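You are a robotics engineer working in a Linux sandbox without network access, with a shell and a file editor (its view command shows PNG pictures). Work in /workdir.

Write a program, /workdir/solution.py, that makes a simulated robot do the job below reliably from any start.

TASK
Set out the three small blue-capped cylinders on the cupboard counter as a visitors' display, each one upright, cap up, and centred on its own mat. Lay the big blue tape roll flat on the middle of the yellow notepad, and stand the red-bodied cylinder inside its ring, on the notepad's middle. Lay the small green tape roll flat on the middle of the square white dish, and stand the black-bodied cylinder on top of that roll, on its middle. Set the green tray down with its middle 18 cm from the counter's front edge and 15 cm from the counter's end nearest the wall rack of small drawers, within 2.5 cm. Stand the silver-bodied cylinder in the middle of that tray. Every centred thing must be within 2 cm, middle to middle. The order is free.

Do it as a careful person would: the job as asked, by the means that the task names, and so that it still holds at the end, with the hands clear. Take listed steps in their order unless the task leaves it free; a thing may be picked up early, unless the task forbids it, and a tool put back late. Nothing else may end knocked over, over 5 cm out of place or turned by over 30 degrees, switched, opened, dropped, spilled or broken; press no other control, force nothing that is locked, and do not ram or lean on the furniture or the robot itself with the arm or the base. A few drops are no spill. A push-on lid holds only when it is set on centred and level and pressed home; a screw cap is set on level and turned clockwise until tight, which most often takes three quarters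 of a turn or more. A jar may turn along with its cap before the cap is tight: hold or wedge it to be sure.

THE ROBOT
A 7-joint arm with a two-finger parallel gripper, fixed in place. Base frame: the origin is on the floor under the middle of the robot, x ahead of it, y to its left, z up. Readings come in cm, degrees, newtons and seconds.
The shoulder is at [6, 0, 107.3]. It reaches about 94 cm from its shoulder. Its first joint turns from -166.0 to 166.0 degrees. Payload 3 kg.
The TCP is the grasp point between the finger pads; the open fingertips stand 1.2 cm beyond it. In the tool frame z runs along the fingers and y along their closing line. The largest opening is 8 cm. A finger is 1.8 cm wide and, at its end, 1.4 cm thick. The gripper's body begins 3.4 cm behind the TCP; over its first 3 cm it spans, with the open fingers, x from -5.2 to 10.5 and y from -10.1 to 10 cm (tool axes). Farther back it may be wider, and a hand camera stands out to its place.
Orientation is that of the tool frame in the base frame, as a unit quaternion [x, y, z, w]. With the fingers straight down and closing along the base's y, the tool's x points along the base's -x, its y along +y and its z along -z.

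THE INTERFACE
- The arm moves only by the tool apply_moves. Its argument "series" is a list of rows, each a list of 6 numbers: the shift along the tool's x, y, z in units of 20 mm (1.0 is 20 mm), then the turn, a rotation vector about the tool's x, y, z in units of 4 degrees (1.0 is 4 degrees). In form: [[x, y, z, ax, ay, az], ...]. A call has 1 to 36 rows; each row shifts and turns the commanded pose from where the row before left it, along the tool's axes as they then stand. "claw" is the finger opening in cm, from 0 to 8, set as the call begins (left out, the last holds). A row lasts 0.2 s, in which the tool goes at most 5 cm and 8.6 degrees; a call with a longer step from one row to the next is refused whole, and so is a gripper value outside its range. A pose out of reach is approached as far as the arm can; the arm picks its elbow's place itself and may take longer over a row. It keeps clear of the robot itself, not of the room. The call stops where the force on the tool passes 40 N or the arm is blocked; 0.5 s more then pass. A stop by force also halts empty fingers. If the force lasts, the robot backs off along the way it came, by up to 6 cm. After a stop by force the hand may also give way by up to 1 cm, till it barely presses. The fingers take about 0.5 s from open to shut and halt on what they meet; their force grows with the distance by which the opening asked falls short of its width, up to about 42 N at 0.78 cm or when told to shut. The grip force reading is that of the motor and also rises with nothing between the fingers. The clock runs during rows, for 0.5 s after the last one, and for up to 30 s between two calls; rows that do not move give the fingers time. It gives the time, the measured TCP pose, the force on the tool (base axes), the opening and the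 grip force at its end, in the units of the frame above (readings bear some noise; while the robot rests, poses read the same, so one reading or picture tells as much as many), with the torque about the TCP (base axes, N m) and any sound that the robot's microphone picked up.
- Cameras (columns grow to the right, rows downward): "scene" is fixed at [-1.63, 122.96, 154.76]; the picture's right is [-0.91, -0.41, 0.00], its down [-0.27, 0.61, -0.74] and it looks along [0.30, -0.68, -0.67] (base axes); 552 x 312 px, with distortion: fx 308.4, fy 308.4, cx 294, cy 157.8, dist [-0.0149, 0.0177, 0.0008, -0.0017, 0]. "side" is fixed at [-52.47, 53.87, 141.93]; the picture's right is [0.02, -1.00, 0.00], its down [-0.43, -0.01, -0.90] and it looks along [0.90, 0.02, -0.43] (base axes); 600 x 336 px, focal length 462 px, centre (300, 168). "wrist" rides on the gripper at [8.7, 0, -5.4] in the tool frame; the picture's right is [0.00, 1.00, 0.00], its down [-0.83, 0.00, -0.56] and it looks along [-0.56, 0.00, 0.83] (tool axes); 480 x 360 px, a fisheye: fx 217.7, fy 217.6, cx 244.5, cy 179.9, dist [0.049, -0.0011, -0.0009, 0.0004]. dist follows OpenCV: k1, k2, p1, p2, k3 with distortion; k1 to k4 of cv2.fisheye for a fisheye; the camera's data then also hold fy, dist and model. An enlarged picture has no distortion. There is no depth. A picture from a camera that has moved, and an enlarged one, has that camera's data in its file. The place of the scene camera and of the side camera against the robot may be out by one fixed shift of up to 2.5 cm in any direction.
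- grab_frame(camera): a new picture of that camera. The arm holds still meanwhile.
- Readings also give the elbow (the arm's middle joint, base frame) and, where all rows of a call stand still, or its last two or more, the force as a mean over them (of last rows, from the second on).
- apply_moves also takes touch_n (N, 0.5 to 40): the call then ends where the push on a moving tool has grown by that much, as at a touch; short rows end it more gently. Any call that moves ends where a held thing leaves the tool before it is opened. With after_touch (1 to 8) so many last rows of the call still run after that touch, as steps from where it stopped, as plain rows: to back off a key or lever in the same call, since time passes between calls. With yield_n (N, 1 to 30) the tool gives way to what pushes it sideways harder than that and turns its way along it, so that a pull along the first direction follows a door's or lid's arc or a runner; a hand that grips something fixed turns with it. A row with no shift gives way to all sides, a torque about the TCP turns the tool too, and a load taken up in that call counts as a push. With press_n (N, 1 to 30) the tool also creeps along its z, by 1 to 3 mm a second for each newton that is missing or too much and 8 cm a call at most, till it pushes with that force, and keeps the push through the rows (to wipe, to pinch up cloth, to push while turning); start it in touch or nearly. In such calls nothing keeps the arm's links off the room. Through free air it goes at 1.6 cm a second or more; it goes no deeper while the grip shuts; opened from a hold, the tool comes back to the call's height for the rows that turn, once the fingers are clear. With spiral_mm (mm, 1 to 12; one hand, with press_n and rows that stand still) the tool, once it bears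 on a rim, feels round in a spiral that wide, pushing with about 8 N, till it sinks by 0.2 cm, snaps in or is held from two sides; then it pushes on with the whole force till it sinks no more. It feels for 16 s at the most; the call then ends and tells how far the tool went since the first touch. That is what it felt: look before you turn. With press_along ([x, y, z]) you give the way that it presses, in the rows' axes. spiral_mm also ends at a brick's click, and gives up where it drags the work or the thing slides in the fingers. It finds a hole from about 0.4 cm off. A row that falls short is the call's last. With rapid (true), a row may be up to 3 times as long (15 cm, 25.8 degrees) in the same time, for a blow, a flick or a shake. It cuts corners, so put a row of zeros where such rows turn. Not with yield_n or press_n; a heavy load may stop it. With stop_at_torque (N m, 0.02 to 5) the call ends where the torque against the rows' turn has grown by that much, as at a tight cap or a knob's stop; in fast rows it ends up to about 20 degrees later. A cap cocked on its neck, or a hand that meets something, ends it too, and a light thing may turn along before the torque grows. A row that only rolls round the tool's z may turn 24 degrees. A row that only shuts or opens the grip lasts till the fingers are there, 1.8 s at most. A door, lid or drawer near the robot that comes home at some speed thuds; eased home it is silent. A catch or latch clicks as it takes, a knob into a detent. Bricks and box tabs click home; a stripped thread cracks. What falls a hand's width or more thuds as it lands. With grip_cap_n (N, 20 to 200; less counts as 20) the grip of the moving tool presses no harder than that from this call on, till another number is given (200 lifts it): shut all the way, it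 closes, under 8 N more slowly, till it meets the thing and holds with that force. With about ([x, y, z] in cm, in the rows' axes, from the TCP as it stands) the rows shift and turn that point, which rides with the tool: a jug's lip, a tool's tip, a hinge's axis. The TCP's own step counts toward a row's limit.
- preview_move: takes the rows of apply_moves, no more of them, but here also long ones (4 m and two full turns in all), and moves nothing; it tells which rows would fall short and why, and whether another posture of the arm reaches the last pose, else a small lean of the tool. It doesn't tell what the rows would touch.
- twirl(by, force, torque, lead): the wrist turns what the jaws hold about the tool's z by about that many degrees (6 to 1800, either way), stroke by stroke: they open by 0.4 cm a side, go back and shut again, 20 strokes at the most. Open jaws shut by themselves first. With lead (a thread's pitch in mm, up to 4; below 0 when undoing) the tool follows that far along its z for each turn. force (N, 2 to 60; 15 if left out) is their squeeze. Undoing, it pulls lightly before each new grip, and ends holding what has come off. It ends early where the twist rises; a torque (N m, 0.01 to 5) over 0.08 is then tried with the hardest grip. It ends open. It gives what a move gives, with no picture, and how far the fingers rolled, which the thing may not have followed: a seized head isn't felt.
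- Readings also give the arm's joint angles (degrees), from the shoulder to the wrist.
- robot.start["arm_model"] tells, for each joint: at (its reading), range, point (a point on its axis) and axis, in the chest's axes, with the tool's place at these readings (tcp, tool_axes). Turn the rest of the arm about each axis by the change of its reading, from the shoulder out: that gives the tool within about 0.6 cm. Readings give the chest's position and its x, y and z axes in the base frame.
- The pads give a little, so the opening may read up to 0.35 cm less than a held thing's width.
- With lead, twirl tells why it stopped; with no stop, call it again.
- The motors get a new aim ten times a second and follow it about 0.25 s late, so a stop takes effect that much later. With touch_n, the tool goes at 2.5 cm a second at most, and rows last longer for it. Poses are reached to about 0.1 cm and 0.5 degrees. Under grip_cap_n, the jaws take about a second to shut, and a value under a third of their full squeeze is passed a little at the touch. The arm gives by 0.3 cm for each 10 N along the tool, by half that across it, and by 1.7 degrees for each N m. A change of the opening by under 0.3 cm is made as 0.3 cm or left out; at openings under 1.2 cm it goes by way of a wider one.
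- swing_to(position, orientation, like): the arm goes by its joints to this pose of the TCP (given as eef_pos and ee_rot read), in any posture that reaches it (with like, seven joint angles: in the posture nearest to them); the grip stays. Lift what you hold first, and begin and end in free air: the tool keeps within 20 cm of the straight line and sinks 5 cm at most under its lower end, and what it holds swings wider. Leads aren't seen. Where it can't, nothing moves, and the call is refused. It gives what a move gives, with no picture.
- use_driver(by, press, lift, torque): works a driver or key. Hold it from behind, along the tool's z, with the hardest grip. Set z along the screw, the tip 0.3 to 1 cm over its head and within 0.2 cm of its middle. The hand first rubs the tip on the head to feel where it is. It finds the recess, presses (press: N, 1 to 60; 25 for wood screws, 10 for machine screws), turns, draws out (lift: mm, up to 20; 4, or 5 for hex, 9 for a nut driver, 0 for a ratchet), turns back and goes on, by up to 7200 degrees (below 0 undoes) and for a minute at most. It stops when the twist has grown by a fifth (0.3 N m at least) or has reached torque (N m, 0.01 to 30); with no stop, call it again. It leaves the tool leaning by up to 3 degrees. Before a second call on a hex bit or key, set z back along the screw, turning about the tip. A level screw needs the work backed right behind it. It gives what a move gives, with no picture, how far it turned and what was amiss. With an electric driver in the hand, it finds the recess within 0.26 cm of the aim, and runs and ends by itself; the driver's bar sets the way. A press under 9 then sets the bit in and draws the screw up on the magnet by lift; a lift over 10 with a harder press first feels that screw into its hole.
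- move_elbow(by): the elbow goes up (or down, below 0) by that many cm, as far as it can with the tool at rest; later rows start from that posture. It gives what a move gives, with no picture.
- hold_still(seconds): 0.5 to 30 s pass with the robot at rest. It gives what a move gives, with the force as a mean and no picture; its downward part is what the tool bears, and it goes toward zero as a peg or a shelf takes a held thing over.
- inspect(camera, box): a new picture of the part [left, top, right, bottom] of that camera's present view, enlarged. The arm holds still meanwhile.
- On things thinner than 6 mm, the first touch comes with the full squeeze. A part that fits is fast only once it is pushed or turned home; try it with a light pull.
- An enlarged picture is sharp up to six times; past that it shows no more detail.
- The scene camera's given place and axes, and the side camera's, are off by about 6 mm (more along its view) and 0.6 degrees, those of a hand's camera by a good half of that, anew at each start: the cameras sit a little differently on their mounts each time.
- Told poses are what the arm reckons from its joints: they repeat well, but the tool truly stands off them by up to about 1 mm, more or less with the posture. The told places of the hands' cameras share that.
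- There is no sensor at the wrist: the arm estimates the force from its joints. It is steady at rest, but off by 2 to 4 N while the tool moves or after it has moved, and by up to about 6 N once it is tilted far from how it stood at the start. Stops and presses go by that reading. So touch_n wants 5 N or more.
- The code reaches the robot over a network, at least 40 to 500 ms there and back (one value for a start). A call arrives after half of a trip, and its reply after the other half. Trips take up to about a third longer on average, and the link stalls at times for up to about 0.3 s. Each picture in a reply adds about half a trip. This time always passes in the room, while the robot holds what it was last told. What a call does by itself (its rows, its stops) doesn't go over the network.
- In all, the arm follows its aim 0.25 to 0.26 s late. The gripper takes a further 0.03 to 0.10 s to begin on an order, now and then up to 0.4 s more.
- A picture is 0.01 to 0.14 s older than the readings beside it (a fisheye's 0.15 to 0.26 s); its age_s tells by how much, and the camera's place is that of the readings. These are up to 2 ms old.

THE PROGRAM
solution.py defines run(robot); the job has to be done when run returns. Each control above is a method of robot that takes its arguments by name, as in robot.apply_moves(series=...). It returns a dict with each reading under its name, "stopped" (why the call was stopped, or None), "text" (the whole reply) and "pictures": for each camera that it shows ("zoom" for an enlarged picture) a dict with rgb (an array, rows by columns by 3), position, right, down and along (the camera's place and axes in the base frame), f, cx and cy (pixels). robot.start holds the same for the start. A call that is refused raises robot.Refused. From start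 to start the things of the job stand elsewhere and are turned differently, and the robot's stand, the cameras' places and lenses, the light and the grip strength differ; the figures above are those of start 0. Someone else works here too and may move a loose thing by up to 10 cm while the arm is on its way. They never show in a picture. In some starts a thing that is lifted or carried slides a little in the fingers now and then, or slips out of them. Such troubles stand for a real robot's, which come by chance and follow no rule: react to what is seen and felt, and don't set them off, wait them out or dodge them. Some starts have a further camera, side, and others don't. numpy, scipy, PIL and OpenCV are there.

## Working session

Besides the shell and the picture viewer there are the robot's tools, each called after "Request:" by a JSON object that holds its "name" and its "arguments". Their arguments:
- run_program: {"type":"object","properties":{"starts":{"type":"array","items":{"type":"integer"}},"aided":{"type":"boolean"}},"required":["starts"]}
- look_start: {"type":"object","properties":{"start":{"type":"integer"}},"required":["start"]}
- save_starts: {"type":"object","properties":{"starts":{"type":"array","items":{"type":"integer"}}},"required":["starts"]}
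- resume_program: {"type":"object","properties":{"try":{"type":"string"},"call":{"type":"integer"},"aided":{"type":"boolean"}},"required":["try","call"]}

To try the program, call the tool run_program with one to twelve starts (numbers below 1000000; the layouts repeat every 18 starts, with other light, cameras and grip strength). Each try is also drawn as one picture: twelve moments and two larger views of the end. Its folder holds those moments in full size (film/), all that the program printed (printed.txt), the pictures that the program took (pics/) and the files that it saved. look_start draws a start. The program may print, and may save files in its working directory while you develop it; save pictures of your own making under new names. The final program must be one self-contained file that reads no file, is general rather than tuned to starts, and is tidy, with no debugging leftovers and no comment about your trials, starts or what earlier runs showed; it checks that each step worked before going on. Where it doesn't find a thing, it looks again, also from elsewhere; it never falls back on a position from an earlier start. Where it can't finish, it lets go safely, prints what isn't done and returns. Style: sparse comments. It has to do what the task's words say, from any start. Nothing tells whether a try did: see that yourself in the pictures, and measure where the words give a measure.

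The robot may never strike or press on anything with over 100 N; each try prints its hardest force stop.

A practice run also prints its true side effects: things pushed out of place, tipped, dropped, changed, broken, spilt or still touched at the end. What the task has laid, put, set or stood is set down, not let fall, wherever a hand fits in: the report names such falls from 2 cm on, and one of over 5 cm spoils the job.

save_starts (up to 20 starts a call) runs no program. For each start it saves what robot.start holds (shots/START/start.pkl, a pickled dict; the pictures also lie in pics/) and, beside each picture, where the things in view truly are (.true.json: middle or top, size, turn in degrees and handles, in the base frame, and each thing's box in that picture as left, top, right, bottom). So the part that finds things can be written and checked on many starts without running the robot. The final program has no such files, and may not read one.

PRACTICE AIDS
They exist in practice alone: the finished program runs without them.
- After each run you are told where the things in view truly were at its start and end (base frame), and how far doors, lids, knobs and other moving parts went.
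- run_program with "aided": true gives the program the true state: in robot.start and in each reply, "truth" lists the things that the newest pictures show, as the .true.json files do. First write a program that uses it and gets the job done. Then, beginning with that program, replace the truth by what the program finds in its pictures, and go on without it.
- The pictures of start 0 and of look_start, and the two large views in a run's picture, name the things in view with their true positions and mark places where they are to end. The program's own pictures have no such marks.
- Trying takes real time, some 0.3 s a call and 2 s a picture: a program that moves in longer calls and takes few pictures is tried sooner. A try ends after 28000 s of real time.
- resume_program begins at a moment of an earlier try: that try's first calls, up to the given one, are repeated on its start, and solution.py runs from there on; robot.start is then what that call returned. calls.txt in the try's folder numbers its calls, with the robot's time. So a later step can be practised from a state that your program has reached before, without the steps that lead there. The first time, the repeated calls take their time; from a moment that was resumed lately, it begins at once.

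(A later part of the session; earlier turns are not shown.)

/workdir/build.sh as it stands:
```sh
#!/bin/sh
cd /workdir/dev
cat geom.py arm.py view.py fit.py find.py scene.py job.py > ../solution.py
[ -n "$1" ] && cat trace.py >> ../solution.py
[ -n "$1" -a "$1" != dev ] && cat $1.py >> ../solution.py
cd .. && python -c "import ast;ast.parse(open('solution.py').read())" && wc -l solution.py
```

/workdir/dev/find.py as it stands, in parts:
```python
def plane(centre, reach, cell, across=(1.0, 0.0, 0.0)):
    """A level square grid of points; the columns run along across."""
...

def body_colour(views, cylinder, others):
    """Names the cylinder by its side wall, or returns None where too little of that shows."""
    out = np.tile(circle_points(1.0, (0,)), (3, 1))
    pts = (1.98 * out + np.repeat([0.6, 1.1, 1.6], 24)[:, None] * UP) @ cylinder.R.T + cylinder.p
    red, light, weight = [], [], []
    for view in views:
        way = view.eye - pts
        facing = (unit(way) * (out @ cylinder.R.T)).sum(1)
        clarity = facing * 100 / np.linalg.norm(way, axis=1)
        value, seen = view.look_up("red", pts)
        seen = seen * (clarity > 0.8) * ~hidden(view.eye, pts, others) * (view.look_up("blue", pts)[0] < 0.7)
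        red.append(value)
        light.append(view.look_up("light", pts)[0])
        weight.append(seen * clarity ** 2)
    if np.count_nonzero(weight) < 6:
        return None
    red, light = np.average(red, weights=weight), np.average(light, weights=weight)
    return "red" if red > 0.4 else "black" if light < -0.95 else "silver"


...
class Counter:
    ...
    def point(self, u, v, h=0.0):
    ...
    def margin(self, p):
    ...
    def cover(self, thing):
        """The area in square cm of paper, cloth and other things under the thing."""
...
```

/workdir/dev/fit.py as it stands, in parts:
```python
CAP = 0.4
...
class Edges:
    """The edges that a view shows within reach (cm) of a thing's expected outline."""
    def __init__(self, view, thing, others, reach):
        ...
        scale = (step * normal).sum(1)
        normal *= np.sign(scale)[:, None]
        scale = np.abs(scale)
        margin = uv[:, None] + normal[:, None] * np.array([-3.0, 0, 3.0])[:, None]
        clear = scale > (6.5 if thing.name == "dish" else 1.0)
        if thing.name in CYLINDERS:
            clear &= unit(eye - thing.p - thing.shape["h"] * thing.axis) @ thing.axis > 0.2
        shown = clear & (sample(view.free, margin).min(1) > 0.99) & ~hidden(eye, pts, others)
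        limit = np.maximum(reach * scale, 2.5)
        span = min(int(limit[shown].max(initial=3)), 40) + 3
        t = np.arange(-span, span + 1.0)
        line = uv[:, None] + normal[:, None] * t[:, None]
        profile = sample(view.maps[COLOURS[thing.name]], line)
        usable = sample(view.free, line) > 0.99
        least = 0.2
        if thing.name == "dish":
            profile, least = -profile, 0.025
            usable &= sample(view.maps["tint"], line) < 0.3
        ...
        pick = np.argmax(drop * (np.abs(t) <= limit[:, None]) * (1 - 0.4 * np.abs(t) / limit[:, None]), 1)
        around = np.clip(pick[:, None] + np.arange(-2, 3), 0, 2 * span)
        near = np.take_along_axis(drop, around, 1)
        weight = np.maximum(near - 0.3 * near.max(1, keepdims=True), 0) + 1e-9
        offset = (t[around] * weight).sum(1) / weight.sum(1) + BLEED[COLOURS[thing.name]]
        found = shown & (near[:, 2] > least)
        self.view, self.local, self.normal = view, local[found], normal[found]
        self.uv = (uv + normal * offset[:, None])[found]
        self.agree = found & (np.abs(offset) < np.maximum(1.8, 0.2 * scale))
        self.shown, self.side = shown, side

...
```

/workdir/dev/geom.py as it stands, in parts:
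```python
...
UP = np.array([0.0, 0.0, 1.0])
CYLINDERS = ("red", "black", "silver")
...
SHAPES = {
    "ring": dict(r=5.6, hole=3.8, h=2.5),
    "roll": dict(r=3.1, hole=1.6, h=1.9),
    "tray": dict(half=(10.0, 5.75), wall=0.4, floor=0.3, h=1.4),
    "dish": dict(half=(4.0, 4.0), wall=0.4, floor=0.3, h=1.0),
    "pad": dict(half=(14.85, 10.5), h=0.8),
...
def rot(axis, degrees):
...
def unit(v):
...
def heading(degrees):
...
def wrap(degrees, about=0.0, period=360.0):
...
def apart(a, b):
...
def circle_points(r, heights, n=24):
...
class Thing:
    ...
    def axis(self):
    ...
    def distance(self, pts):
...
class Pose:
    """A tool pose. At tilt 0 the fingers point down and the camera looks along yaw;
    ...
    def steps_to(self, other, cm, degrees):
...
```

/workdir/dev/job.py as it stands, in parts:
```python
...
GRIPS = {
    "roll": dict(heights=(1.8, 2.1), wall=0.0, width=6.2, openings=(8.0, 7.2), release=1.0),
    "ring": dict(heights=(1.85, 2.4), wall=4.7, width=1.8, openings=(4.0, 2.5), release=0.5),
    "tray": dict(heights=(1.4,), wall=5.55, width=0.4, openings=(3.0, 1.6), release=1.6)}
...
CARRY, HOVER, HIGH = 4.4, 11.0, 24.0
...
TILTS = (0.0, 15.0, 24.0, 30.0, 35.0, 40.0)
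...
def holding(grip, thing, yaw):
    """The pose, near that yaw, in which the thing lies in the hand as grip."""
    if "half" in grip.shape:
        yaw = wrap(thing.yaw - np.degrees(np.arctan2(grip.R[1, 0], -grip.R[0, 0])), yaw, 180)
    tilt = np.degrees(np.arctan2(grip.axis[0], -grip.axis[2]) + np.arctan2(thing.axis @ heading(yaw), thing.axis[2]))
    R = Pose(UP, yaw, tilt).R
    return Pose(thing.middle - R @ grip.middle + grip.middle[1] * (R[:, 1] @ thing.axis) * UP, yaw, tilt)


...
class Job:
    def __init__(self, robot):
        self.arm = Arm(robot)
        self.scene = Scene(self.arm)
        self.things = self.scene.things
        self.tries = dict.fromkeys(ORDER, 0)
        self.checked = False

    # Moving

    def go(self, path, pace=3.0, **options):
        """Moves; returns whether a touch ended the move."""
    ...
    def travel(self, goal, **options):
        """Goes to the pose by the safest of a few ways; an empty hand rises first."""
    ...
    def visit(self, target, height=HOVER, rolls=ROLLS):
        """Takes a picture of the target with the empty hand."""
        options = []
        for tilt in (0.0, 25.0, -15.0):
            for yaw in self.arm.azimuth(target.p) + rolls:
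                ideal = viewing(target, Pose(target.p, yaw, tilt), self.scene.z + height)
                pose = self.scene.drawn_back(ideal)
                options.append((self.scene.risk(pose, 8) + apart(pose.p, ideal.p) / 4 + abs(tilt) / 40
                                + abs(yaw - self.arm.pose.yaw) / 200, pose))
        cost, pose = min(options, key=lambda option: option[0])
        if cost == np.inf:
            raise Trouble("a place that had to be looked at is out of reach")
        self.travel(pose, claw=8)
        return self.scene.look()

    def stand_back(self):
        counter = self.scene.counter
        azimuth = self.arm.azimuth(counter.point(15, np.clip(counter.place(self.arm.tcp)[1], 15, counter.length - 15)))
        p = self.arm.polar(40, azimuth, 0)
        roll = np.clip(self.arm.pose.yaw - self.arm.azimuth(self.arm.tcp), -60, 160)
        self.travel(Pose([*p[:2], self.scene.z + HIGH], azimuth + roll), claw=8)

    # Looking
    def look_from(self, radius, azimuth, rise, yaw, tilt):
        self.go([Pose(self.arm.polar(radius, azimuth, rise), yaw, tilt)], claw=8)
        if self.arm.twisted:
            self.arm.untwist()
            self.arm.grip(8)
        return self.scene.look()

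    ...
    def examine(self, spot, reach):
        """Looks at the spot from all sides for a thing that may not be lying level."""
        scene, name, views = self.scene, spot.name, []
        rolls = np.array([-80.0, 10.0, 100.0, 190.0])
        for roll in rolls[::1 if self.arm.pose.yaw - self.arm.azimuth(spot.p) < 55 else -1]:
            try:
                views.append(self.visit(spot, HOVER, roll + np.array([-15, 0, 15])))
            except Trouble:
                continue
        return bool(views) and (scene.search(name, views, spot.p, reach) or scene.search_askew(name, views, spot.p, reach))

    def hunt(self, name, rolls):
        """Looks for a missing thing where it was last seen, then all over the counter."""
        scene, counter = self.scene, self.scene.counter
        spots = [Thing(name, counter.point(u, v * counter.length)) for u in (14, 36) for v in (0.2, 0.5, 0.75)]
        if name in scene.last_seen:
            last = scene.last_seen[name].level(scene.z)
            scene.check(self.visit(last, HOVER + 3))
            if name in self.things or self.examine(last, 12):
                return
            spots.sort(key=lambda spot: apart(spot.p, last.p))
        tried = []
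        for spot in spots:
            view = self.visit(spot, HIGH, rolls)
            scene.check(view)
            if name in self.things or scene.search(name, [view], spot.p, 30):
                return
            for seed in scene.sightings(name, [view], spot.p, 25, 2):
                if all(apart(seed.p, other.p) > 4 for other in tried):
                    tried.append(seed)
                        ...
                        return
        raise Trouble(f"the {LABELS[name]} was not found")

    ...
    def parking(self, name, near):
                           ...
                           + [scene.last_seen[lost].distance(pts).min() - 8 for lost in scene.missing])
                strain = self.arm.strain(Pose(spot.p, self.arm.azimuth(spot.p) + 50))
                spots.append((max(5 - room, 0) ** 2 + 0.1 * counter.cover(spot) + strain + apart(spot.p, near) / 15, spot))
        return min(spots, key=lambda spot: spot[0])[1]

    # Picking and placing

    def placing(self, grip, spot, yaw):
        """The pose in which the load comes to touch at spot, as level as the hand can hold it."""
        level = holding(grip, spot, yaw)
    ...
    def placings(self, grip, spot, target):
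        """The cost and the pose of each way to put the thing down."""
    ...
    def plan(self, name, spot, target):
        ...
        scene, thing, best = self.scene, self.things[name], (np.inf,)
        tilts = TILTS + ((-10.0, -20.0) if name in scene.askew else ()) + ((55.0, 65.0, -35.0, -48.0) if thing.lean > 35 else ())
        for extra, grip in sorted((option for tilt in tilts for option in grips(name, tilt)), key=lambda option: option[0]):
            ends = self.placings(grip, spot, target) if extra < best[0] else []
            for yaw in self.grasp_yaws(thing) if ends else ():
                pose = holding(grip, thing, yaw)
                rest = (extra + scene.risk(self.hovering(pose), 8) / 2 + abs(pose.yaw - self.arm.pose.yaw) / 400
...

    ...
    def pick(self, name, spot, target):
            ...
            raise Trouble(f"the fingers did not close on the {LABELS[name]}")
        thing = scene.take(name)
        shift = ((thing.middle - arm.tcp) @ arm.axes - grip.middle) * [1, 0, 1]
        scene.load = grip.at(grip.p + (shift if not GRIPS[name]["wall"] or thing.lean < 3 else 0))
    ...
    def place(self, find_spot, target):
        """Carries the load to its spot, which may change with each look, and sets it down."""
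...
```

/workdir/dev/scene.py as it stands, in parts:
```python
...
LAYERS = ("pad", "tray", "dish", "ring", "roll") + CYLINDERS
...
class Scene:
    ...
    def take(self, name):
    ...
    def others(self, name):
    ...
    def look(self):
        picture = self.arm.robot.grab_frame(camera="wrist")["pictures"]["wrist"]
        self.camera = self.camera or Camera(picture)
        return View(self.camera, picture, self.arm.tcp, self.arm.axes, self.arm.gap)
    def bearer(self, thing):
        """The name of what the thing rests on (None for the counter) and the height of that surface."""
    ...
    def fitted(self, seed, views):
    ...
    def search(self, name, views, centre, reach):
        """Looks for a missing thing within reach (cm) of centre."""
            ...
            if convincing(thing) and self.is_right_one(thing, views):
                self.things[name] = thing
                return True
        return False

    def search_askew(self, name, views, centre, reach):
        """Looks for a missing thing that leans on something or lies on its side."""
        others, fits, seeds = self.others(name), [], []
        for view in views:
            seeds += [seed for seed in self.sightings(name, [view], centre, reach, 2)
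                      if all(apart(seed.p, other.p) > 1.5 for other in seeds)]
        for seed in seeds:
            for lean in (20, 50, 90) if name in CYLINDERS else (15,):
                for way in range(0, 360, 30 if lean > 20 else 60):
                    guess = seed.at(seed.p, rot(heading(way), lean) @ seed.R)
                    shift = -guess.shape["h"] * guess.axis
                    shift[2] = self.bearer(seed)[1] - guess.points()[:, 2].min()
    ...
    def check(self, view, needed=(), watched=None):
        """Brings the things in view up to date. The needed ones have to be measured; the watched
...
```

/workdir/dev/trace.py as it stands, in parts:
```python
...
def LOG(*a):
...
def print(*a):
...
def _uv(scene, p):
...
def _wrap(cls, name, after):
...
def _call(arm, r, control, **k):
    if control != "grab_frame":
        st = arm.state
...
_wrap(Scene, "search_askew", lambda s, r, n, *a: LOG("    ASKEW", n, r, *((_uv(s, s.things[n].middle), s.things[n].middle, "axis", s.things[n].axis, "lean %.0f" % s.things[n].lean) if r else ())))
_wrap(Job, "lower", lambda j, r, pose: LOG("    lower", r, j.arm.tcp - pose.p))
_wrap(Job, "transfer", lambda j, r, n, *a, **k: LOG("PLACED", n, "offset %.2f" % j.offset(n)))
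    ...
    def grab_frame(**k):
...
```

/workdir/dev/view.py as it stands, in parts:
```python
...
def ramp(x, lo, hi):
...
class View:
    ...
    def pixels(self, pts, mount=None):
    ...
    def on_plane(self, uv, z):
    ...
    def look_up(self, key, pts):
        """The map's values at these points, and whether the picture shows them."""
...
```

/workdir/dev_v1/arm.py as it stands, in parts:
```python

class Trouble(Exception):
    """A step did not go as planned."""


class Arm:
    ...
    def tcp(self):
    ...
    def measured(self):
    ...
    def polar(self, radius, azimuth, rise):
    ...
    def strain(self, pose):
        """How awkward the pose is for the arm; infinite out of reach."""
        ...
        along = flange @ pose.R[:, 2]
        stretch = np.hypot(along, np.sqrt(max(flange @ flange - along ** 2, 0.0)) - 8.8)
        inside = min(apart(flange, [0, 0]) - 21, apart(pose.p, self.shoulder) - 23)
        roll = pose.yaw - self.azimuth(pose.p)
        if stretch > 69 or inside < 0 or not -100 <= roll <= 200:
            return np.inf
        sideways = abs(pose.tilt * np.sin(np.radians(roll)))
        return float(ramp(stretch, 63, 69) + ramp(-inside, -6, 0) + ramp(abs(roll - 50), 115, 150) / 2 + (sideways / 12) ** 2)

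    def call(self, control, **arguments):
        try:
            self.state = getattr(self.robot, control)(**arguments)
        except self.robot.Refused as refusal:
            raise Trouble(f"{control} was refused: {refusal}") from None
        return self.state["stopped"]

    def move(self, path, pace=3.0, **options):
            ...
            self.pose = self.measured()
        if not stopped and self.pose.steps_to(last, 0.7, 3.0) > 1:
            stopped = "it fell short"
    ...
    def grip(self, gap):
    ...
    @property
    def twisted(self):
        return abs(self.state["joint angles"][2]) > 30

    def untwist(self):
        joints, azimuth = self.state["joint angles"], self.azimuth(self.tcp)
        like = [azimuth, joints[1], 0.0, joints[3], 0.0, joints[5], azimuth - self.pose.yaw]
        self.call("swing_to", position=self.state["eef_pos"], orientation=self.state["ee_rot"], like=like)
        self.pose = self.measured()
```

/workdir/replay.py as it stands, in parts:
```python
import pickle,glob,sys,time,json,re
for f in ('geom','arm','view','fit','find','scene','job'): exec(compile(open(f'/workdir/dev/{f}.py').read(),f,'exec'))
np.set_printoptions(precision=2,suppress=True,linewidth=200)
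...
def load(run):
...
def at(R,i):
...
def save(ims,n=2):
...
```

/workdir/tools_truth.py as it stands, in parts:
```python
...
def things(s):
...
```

View /workdir/pics/a.png

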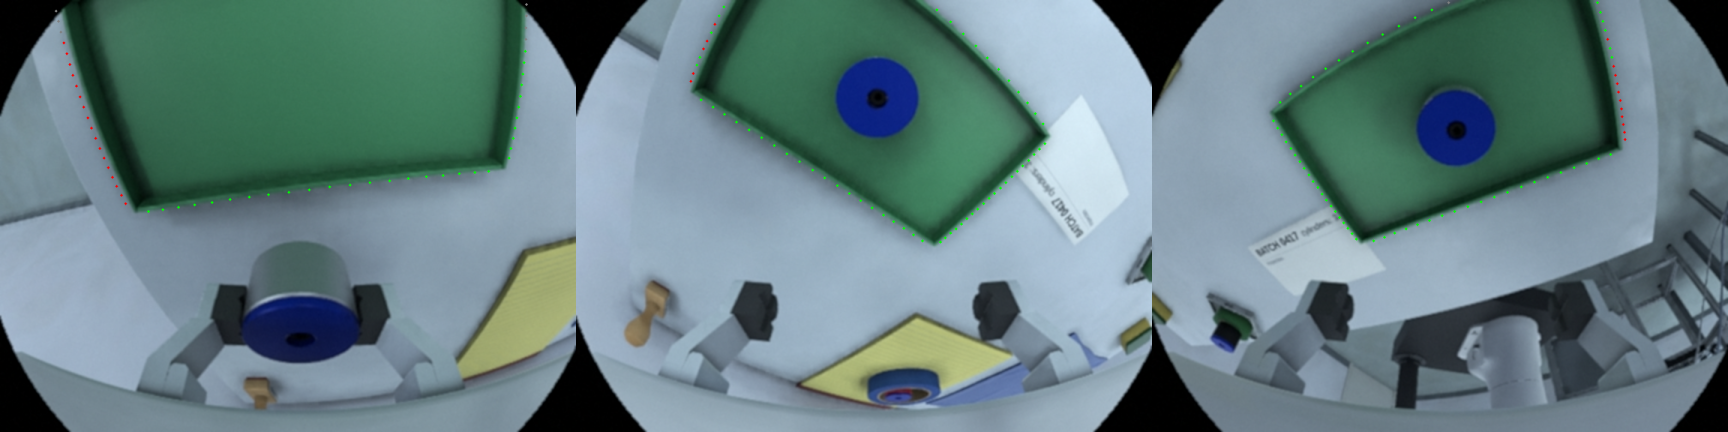

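```bash
cd /workdir; python - <<'E'
from replay import *
T=[t for t in load('runs/012_start107')[1][10]['truth']+load('runs/012_start107')[1][0]['truth'] if t['name'] in('finished goods tray',)];print(T[:1])
rows=[]
for run in sorted(glob.glob('runs/01[012]*')):
    R=load(run);C=R[2];acc=[[],[]]
    for i in range(8,len(R[1])):
        if 'tray' not in R[1][i]['W'] or apart(R[1][i]['W']['tray'][0],R[1][i]['pos'])>18: continue
        S,v=at(R,i);t=S.things['tray'];f=S.fitted(t,[v]);e=Edges(v,f,S.others('tray'),0.5)
        if not len(e.uv): continue
        p=(v.on_plane(e.uv,0)*0)
        P=np.array([v.on_plane(u,f.p[2]+l[2]) for u,l in zip(e.uv,e.local)]);Q=(P-f.p)@f.R
        for ax,h in ((0,10),(1,5.75)):
            a=Q[np.isclose(e.local[:,ax],h),ax];b=Q[np.isclose(e.local[:,ax],-h),ax]
            if len(a)>5 and len(b)>5: acc[ax].append((np.median(a)-np.median(b))/2)
    print(run[5:],'z %.2f'%C.z,[(len(a),np.round(np.percentile(a,[10,50,90]),2).tolist()) for a in acc if a])
E
```

```text
[{'name': 'finished goods tray', 'centre': [59.0, 48.9, 90.2], 'size': [20.0, 11.5, 1.4], 'yaw': -45.0, 'tilt': 0, 'foot_top_z': [89.5, 90.9]}]
010_start18 z 89.55 [(2, [9.91, 9.92, 9.93]), (7, [5.7, 5.71, 5.73])]
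011_start100 z 89.54 [(2, [9.95, 9.96, 9.96]), (7, [5.7, 5.72, 5.73])]
011_start101 z 89.59 [(3, [9.97, 9.99, 10.01]), (9, [5.7, 5.73, 5.75])]
011_start102 z 89.60 [(1, [9.9, 9.9, 9.9]), (7, [5.66, 5.68, 5.71])]
011_start103 z 89.59 [(2, [9.94, 9.95, 9.95]), (7, [5.69, 5.71, 5.73])]
011_start104 z 89.54 [(2, [9.92, 9.92, 9.92]), (7, [5.66, 5.69, 5.72])]
011_start105 z 89.56 [(3, [9.93, 9.93, 9.96]), (9, [5.67, 5.7, 5.73])]
012_start106 z 89.50 [(8, [9.93, 9.97, 10.02]), (12, [5.68, 5.72, 5.75])]
012_start107 z 89.56 [(24, [9.85, 9.89, 9.93]), (20, [5.67, 5.71, 5.73])]
```

```bash
cd /workdir; rm -rf dev_v2; cp -r dev dev_v2; cat > ed.py <<'E'
def sub(f,a,b,n=1):
    p=f'/workdir/dev/{f}.py';s=open(p).read()
    assert s.count(a)>=1 and (n==0 or s.count(a)==n),(f,a[:60],s.count(a))
    open(p,'w').write(s.replace(a,b))
E
python - <<'E'
from ed import sub
sub('arm','''        stretch = np.hypot(along, np.sqrt(max(flange @ flange - along ** 2, 0.0)) - 8.8)
        inside = min(apart(flange, [0, 0]) - 21, apart(pose.p, self.shoulder) - 23)
        roll = pose.yaw - self.azimuth(pose.p)
        if stretch > 69 or inside < 0 or not -100 <= roll <= 200:
            return np.inf
        sideways = abs(pose.tilt * np.sin(np.radians(roll)))
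        return float(ramp(stretch, 63, 69) + ramp(-inside, -6, 0) + ramp(abs(roll - 50), 115, 150) / 2 + (sideways / 12) ** 2)
''','''        across = np.sqrt(max(flange @ flange - along ** 2, 0.0)) - 8.8
        stretch = np.hypot(along, across)
        inside = min(apart(flange, [0, 0]) - 21, apart(pose.p, self.shoulder) - 23, stretch - 23)
        roll = pose.yaw - self.azimuth(pose.p)
        if stretch > 69 or inside < 0 or not -100 <= roll <= 200:
            return np.inf
        # A hand in line with the forearm makes the wrist spin.
        at_wrist = np.arccos((stretch ** 2 + FOREARM ** 2 - UPPER_ARM ** 2) / (2 * stretch * FOREARM))
        bend = np.degrees(np.arctan2(across, along) - at_wrist) - 12
        sideways = abs(pose.tilt * np.sin(np.radians(roll)))
        return float(ramp(stretch, 63, 69) + ramp(-inside, -6, 0) + ramp(abs(roll - 50), 115, 150) / 2
                     + (sideways / 12) ** 2 + 3 * ramp(-bend, -12, 25))
''')
sub('arm','''

class Trouble(Exception):''','''
UPPER_ARM, FOREARM = 32.7, 39.3


class Trouble(Exception):''')
sub('arm','''            self.state = getattr(self.robot, control)(**arguments)
        except self.robot.Refused as refusal:
            raise Trouble(f"{control} was refused: {refusal}") from None
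        return self.state["stopped"]
''','''            self.state = {**self.state, "stopped": None, **getattr(self.robot, control)(**arguments)}
        except self.robot.Refused as refusal:
            raise Trouble(f"{control} was refused: {refusal}") from None
        return self.state["stopped"]

    def picture(self):
        """A wrist picture with the arm at rest."""
        for _ in range(5):
            before = self.measured()
            self.call("grab_frame", camera="wrist")
            if before.steps_to(self.measured(), 0.1, 0.5) < 1:
                break
        return self.state["pictures"]["wrist"]
''')
sub('arm','''        if not stopped and self.pose.steps_to(last, 0.7, 3.0) > 1:''','''        if not stopped and self.pose.steps_to(last, 0.25, 1.2) > 1:
            self.call("hold_still", seconds=1.0)
            self.pose = self.measured()
        if not stopped and self.pose.steps_to(last, 0.7, 3.0) > 1:''')
sub('arm','''    def twisted(self):
        return abs(self.state["joint angles"][2]) > 30

    def untwist(self):
        joints, azimuth = self.state["joint angles"], self.azimuth(self.tcp)
        like = [azimuth, joints[1], 0.0, joints[3], 0.0, joints[5], azimuth - self.pose.yaw]
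        self.call("swing_to", position=self.state["eef_pos"], orientation=self.state["ee_rot"], like=like)
        self.pose = self.measured()
''','''    def twist(self):
        """How far the arm has wound itself out of its upright plane, in degrees."""
        joints = self.state["joint angles"]
        return max(abs(joints[2]), abs(joints[4]) / 2)

    def swing(self, pose):
        """Goes to the pose by the joints, into a posture without twist."""
        azimuth = self.azimuth(pose.p)
        self.call("swing_to", position=pose.p.tolist(), orientation=Rotation.from_matrix(pose.R).as_quat().tolist(),
                  like=[azimuth, -30.0, 0.0, 135.0, 0.0, 70.0, azimuth - pose.yaw])
        self.call("hold_still", seconds=0.5)
        self.pose = self.measured()
''')
sub('scene','''        picture = self.arm.robot.grab_frame(camera="wrist")["pictures"]["wrist"]
''','''        picture = self.arm.picture()
''')
sub('fit','''        limit = np.maximum(reach * scale, 2.5)
''','''        slack = max(0.2, max(thing.shape.get("half", [0])) / 30)
        limit = np.maximum(max(reach, slack + 0.1) * scale, 2.5)
''')
sub('fit','np.maximum(1.8, 0.2 * scale))','np.maximum(1.8, slack * scale))')
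sub('find','''def body_colour(''','''def upturned(name, views, centre, reach):
    """Finds a cylinder that stands on its cap by the thin blue band at its foot. Returns a score and the thing."""
    s, pts, bands = SHAPES[name], plane(centre, reach, 0.25), []
    for out in circle_points(1.0, (0,), 12):
        rim, best = pts + s["r"] * out + CAP / 2 * UP, 0.0
        for view in views:
            (band, seen), (above, _), (before, _) = (view.look_up("blue", rim + d) for d in (0, 1.2 * UP, 0.8 * out))
            best = np.maximum(best, (band - np.maximum(above, before)) * seen * (unit(view.eye - rim) @ out > 0.2))
        bands.append(best)
    score = cv2.GaussianBlur(np.mean(bands, 0), (0, 0), 0.7)
    top = np.unravel_index(np.argmax(score), score.shape)
    return score[top], Thing(name, pts[top] + s["h"] * UP, rot([1, 0, 0], 180))


def body_colour(''')
sub('scene','''                self.things[name] = thing
                self.askew.add(name)
                return True
        return False
''','''                self.things[name] = thing
                if thing.lean > 3 or abs(thing.p[2] - self.bearer(thing)[1]) > 0.4:
                    self.askew.add(name)
                return True
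        return False

    def search_upturned(self, name, views, centre, reach):
        levels = {self.z} | {base.p[2] + base.shape.get("floor", base.shape["h"]) for base in self.others(name)
                             if base.name in LAYERS[:5] and base.distance(centre) < reach}
        score, thing = max((upturned(name, views, np.r_[centre[:2], z], reach) for z in levels), key=lambda find: find[0])
        if score > 0.35:
            self.things[name] = thing
            self.askew.add(name)
        return name in self.things
''')
sub('job','''        self.checked = False

    # Moving''','''        self.losses = dict.fromkeys(LAYERS, 0)
        self.tray_yaw = None
        self.checked = False

    # Moving''')
sub('job','''        options = []
        for tilt in (0.0, 25.0, -15.0):''','''        if self.arm.twist > 55:
            self.stand_back()
        options = []
        for tilt in (0.0, 25.0, -15.0):''')
sub('job','''    def stand_back(self):
        counter = self.scene.counter
''','''    def stand_back(self):
        """Takes the empty hand up and back into free air, and unwinds the arm there."""
        counter = self.scene.counter
''')
sub('job','''        self.travel(Pose([*p[:2], self.scene.z + HIGH], azimuth + roll), claw=8)
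''','''        pose = Pose([*p[:2], self.scene.z + HIGH], azimuth + roll)
        try:
            self.travel(pose, claw=8)
        except Trouble:
            if self.arm.twist < 30 or self.arm.tcp[2] < self.scene.z + HOVER - 2:
                raise
        if self.arm.twist > 30:
            self.arm.swing(pose)
''')
sub('job','''        self.go([Pose(self.arm.polar(radius, azimuth, rise), yaw, tilt)], claw=8)
        if self.arm.twisted:
            self.arm.untwist()
            self.arm.grip(8)
''','''        pose = Pose(self.arm.polar(radius, azimuth, rise), yaw, tilt)
        self.go([pose], claw=8)
        if self.arm.twist > 30:
            self.arm.swing(pose)
''')
sub('job','''        return bool(views) and (scene.search(name, views, spot.p, reach) or scene.search_askew(name, views, spot.p, reach))
''','''        if not views:
            return False
        level = scene.take(name) if scene.search(name, views, spot.p, reach) else None
        if name in GRIPS and not (level and level.agree > 0.85) and scene.search_askew(name, views, spot.p, reach):
            return True
        if level:
            self.things[name] = level
        return bool(level) or name in CYLINDERS and scene.search_upturned(name, views, spot.p, reach)
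''')
sub('job','''            scene.check(self.visit(last, HOVER + 3))
            if name''','''            self.losses[name] += 1
            if self.losses[name] == 1:
                scene.check(self.visit(last, HOVER + 3))
            if name''')
sub('job','''                strain = self.arm.strain(Pose(spot.p, self.arm.azimuth(spot.p) + 50))
                spots.append((max(5 - room, 0) ** 2 + 0.1 * counter.cover(spot) + strain + apart(spot.p, near) / 15, spot))
        return min(spots, key=lambda spot: spot[0])[1]
''','''                strain = self.arm.strain(Pose(spot.p, self.arm.azimuth(spot.p) + 50))
                spots.append((max(5 - room, 0) ** 2 + 0.1 * counter.cover(spot) + strain + apart(spot.p, near) / 15, spot))
        spots.sort(key=lambda spot: spot[0])
        if scene.load:
            spots = [(cost + min([np.inf] + [way[0] for way in self.placings(scene.load, spot, None)]), spot)
                     for cost, spot in spots[:30]]
        return min(spots, key=lambda spot: spot[0])[1]
''')
sub('job','''    tilt = np.degrees(np.arctan2(grip.axis[0], -grip.axis[2]) + np.arctan2(thing.axis @ heading(yaw), thing.axis[2]))
''','''    tilt = wrap(np.degrees(np.arctan2(grip.axis[0], -grip.axis[2]) + np.arctan2(thing.axis @ heading(yaw), thing.axis[2])))
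''')
sub('job','''        tilts = TILTS + ((-10.0, -20.0) if name in scene.askew else ()) + ((55.0, 65.0, -35.0, -48.0) if thing.lean > 35 else ())
''','''        tilts = TILTS + ((-10.0, -20.0) if name in scene.askew else ()) + ((55.0, 65.0, -35.0, -48.0) if thing.lean > 35 else ())
        if thing.lean > 135:
            # A cylinder that stands on its cap is laid on its side first.
            tilts = (-115.0, -125.0, -135.0)
''')
sub('job','''        thing = scene.take(name)
        shift''','''        thing, self.losses[name] = scene.take(name), 0
        shift''')
sub('job','''        if self.arm.twisted:
            self.stand_back()
            self.arm.untwist()
''','''        if self.arm.twist > 30:
            self.stand_back()
''')
sub('trace','''_wrap(Job, "lower"''','''_wrap(Scene, "search_upturned", lambda s, r, n, *a: LOG("    UPTURNED", n, r, _uv(s, s.things[n].middle) if r else ""))
_wrap(Job, "lower"''')
sub('trace','''    if control != "grab_frame":''','''    if control == "grab_frame":
        if not _views: LOG("keys", list(_last[0]))
        LOG("       grab")
    else:''')
E
./build.sh dev; python t_plan.py | cut -c1-210 | awk '{print $1,$3,$4,$5; }' FS='|' | head -18
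python - <<'E'
from replay import *
run='runs/012_start106';R=load(run);C=R[2]
for idx in ((32,33,34,35),(44,45,46,47),(55,56,57,58)):
    V=[at(R,i)[1] for i in idx];S=at(R,idx[0])[0];c=np.r_[np.mean([v.tcp for v in V],0)[:2],S.z];t=time.time()
    for dz in (0,.3,.8):
        s,th=upturned('silver',V,c+dz*UP,12);print(idx,dz,round(s,2),np.round(C.place(th.p),2),round(time.time()-t,1))
print([(t['name'],np.round(C.place(np.array(t['centre'])),2),t.get('tilt')) for t in R[1][33]['truth'] if 'bore' in t['name']])
E
```

```text
1661 solution.py
0 pad [47. 41.] roll y-26>-26 t0 o8 c0.4/1.8   silver y95>92 t0 o6 c0.3/0.4   red y15>190 t35 o6 c0.5/1.5   ring y220>205 t24 o4 c1.1/3.1 
1 pad [47. 41.] roll y-23>-19 t0 o8 c0.4/1.8   silver y89>96 t0 o6 c0.3/0.4   red y22>194 t30 o6 c0.4/2.0   ring y231>194 t24 o4 c1.3/2.5 
2 pad [45. 44.] roll y-18>-11 t0 o8 c0.4/1.8   silver y92>95 t0 o6 c0.3/0.4   red y24>182 t24 o6 c0.4/1.6   ring y215>197 t15 o4 c0.7/1.8 
3 pad [45. 44.] roll y0>-1 t0 o8 c0.4/1.8   silver y93>100 t0 o6 c0.3/0.4   red y13>190 t24 o6 c0.4/1.3   ring y204>190 t15 o4 c0.7/1.3 
4 pad [46. 42.] roll y7>9 t0 o8 c1.3/1.8   silver y85>91 t0 o6 c0.3/0.4   red y18>192 t30 o6 c0.4/1.4   ring y226>192 t24 o4 c1.4/1.6 
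5 pad [47. 41.] roll y-24>-24 t0 o8 c0.4/1.8   silver y86>82 t0 o6 c0.3/0.4   red y20>193 t30 o6 c0.4/2.3   ring y223>208 t24 o4 c0.9/3.2 
6 pad [47. 41.] roll y4>5 t0 o8 c0.8/1.8   silver y95>96 t0 o6 c0.3/0.4   red y26>196 t30 o6 c0.4/2.4   ring y233>196 t24 o4 c1.4/2.4 
7 pad [47. 41.] roll y-28>-20 t0 o8 c0.4/1.8   silver y89>96 t0 o6 c0.3/0.4   red y22>194 t30 o6 c0.4/2.0   ring y229>194 t24 o4 c1.3/2.5 
8 pad [46. 43.] roll y-31>-22 t0 o8 c0.4/1.8   silver y86>82 t0 o6 c0.3/0.4   red y20>195 t30 o6 c0.4/1.5   ring y223>195 t24 o4 c1.0/2.2 
9 pad [39. 41.] roll y0>0 t0 o8 c0.4/1.8   silver y88>89 t0 o6 c0.6/0.4   red y185>179 t15 o6 c0.5/0.6   ring y186>164 t0 o4 c0.3/0.9 
10 pad [47. 41.] roll y-18>-22 t0 o8 c0.4/1.8   silver y86>82 t0 o6 c0.3/0.4   red y20>193 t30 o6 c0.4/2.3   ring y223>208 t24 o4 c0.9/3.2 
11 pad [42. 40.] roll y-20>-18 t0 o8 c0.4/1.8   silver y86>82 t0 o6 c0.3/0.4   red y185>178 t15 o6 c0.5/1.1   ring y-19>-76 t0 o4 c0.3/2.0 
12 pad [44. 43.] roll y-15>-15 t0 o8 c0.5/1.8   silver y86>89 t0 o6 c0.4/0.4   red y19>178 t24 o6 c0.4/1.1   ring y211>193 t15 o4 c0.7/1.4 
13 pad [47. 41.] roll y21>31 t0 o8 c0.4/1.8   silver y83>75 t0 o6 c0.3/0.4   red y17>190 t30 o6 c0.4/1.9   ring y45>190 t30 o4 c0.8/1.8 
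14 pad [47. 41.] roll y-1>-6 t0 o8 c0.4/1.8   silver y85>91 t0 o6 c0.3/0.4   red y18>191 t30 o6 c0.4/2.0   ring y46>191 t30 o4 c0.8/1.8 
15 pad [47. 41.] roll y-17>-18 t0 o8 c0.4/1.8   silver y94>87 t0 o6 c0.3/0.4   red y27>197 t30 o6 c0.4/2.0   ring y229>197 t24 o4 c0.9/2.3 
16 pad [47. 41.] roll y0>2 t0 o8 c0.9/1.8   silver y95>96 t0 o6 c0.3/0.4   red y26>196 t30 o6 c0.4/2.4   ring y58>196 t24 o4 c0.7/2.4 
17 pad [47. 41.] roll y-18>-22 t0 o8 c0.4/1.8   silver y86>82 t0 o6 c0.3/0.4   red y20>193 t30 o6 c0.4/2.3   ring y223>208 t24 o4 c0.9/3.2 
(32, 33, 34, 35) 0 0.15 [ 4.64 14.15] 0.2
(32, 33, 34, 35) 0.3 0.14 [ 4.89 14.15] 0.3
(32, 33, 34, 35) 0.8 0.14 [ 5.39 13.9 ] 0.5
(44, 45, 46, 47) 0 0.11 [-1.43 71.23] 0.2
(44, 45, 46, 47) 0.3 0.12 [-1.18 70.97] 0.4
(44, 45, 46, 47) 0.8 0.13 [-0.68 70.72] 0.6
(55, 56, 57, 58) 0 0.06 [43.34 54.6 ] 0.2
(55, 56, 57, 58) 0.3 0.07 [42.84 54.85] 0.3
(55, 56, 57, 58) 0.8 0.07 [42.59 54.85] 0.5
[('finished large-bore cylinder', array([19.52, 41.9 ]), 0), ('finished small-bore cylinder', array([19.54, 52.9 ]), 0), ('finished large-bore cylinder', array([ 4.77, 14.12]), 180)]
```

```bash
cd /workdir; python - <<'E'
from replay import *
run='runs/012_start106';R=load(run);C=R[2];ims=[];m=[]
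p=C.point(4.77,14.12)
for i in (31,32,33,34,35,36):
    S,v=at(R,i);x,y=v.pixels(p+1.5*UP).round().astype(int)
    d=v.eye-p;print(i,np.round(C.place(v.eye),1),round(d[2],1),'elev %.0f'%np.degrees(np.arctan2(d[2],np.hypot(*d[:2]))))
    rgb=cv2.copyMakeBorder(R[1][i]['pic']['rgb'][...,::-1],60,60,60,60,0)[y:y+120,x:x+120]
    b=cv2.copyMakeBorder((v.maps['blue']*255).astype(np.uint8),60,60,60,60,0)[y:y+120,x:x+120]
    ims.append(cv2.resize(np.vstack([rgb,cv2.cvtColor(b,8)]),None,fx=2,fy=2))
save(ims,6)
E
```

```text
31 [13.  39.3] 19.7 elev 37
32 [15.7  2.2] 19.6 elev 50
33 [21.  11.6] 16.6 elev 45
34 [13.9  4.6] 16.7 elev 52
35 [ 1.9 11.7] 16.6 elev 77
36 [ 9.  23.8] 16.6 elev 58
```

View /workdir/pics/a.png

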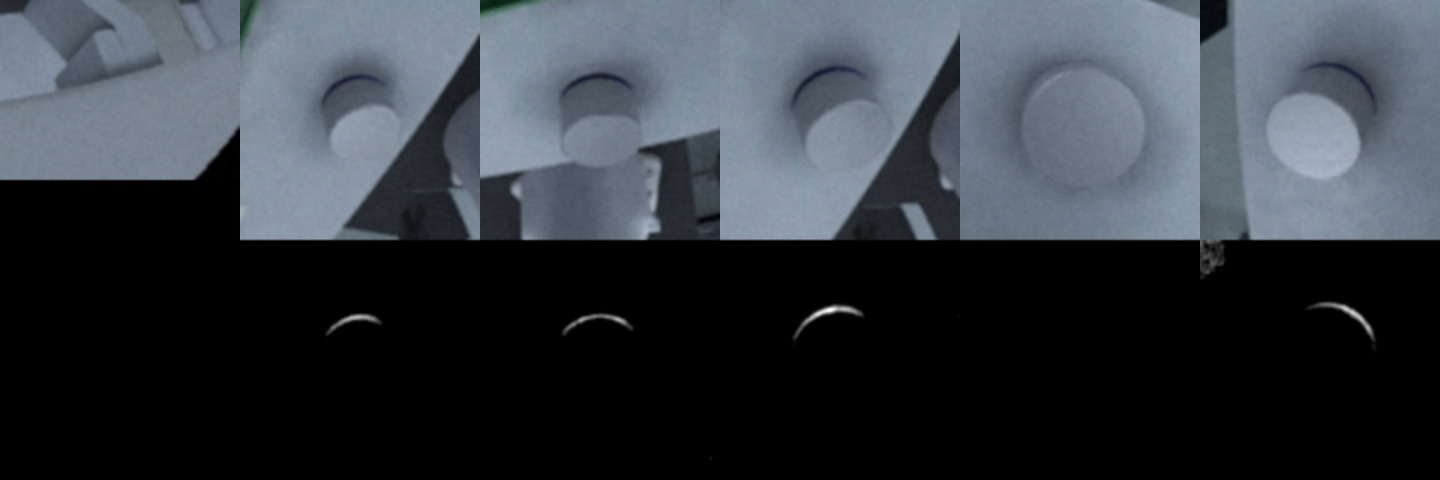

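```bash
cd /workdir; python - <<'E'
from ed import sub
sub('find','''    s, pts, bands = SHAPES[name], plane(centre, reach, 0.25), []
    for out in circle_points(1.0, (0,), 12):
        rim, best = pts + s["r"] * out + CAP / 2 * UP, 0.0
        for view in views:
            (band, seen), (above, _), (before, _) = (view.look_up("blue", rim + d) for d in (0, 1.2 * UP, 0.8 * out))
            best = np.maximum(best, (band - np.maximum(above, before)) * seen * (unit(view.eye - rim) @ out > 0.2))
        bands.append(best)
    score = cv2.GaussianBlur(np.mean(bands, 0), (0, 0), 0.7)
    top = np.unravel_index(np.argmax(score), score.shape)
''','''    s, pts, total, weight = SHAPES[name], plane(centre, reach, 0.15), 0.0, 2.0
    for out in circle_points(1.0, (0,), 20):
        rim = pts + s["r"] * out + CAP / 2 * UP
        for view in views:
            (band, seen), (above, _), (before, _) = (view.look_up("blue", rim + d) for d in (0, 1.2 * UP, 0.8 * out))
            seen = seen * ramp(unit(view.eye - rim) @ out, 0.25, 0.55)
            total, weight = total + (np.sqrt(band) - 2 * np.maximum(above, before)) * seen, weight + seen
    score = total / weight
    top = np.unravel_index(np.argmax(score), score.shape)
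''')
E
python - <<'E'
from replay import *
run='runs/012_start106';R=load(run);C=R[2]
for idx in ((33,34,35,36),(40,41,42,43),(45,46,47,48),(55,56,57,58),(62,63,64,65),(13,14,15,16)):
    V=[at(R,i)[1] for i in idx];S=at(R,idx[0])[0];c=np.r_[np.mean([v.tcp for v in V],0)[:2],S.z];t=time.time()
    print(idx,[(round(s,2),np.round(C.place(th.p),1).tolist()) for s,th in (upturned('silver',V,c+dz*UP,12) for dz in (0,.3,.8))],round(time.time()-t,1))
E
```

```text
(33, 34, 35, 36) [(np.float64(0.62), [4.7, 14.2]), (np.float64(0.56), [4.9, 14.2]), (np.float64(0.44), [5.3, 14.0])] 1.6
(40, 41, 42, 43) [(np.float64(0.09), [-1.3, 48.3]), (np.float64(0.09), [-1.3, 48.4]), (np.float64(0.1), [-1.3, 48.9])] 1.6
(45, 46, 47, 48) [(np.float64(0.1), [12.6, 69.7]), (np.float64(0.11), [12.3, 69.7]), (np.float64(0.15), [12.1, 68.8])] 1.6
(55, 56, 57, 58) [(np.float64(0.0), [26.6, 45.1]), (np.float64(0.0), [45.5, 56.2]), (np.float64(0.0), [26.6, 45.1])] 1.7
(62, 63, 64, 65) [(np.float64(0.0), [7.3, 71.2]), (np.float64(0.0), [7.3, 71.2]), (np.float64(0.0), [7.3, 71.2])] 1.8
(13, 14, 15, 16) [(np.float64(0.2), [-1.7, 40.9]), (np.float64(0.21), [-1.5, 40.9]), (np.float64(0.24), [-1.1, 40.9])] 1.9
```

```bash
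cd /workdir; python - <<'E'
from ed import sub
sub('scene','if score > 0.35:','if score > 0.38 and self.counter.margin(thing.p) > 0:')
E
./build.sh dev
```

```text
1661 solution.py
```

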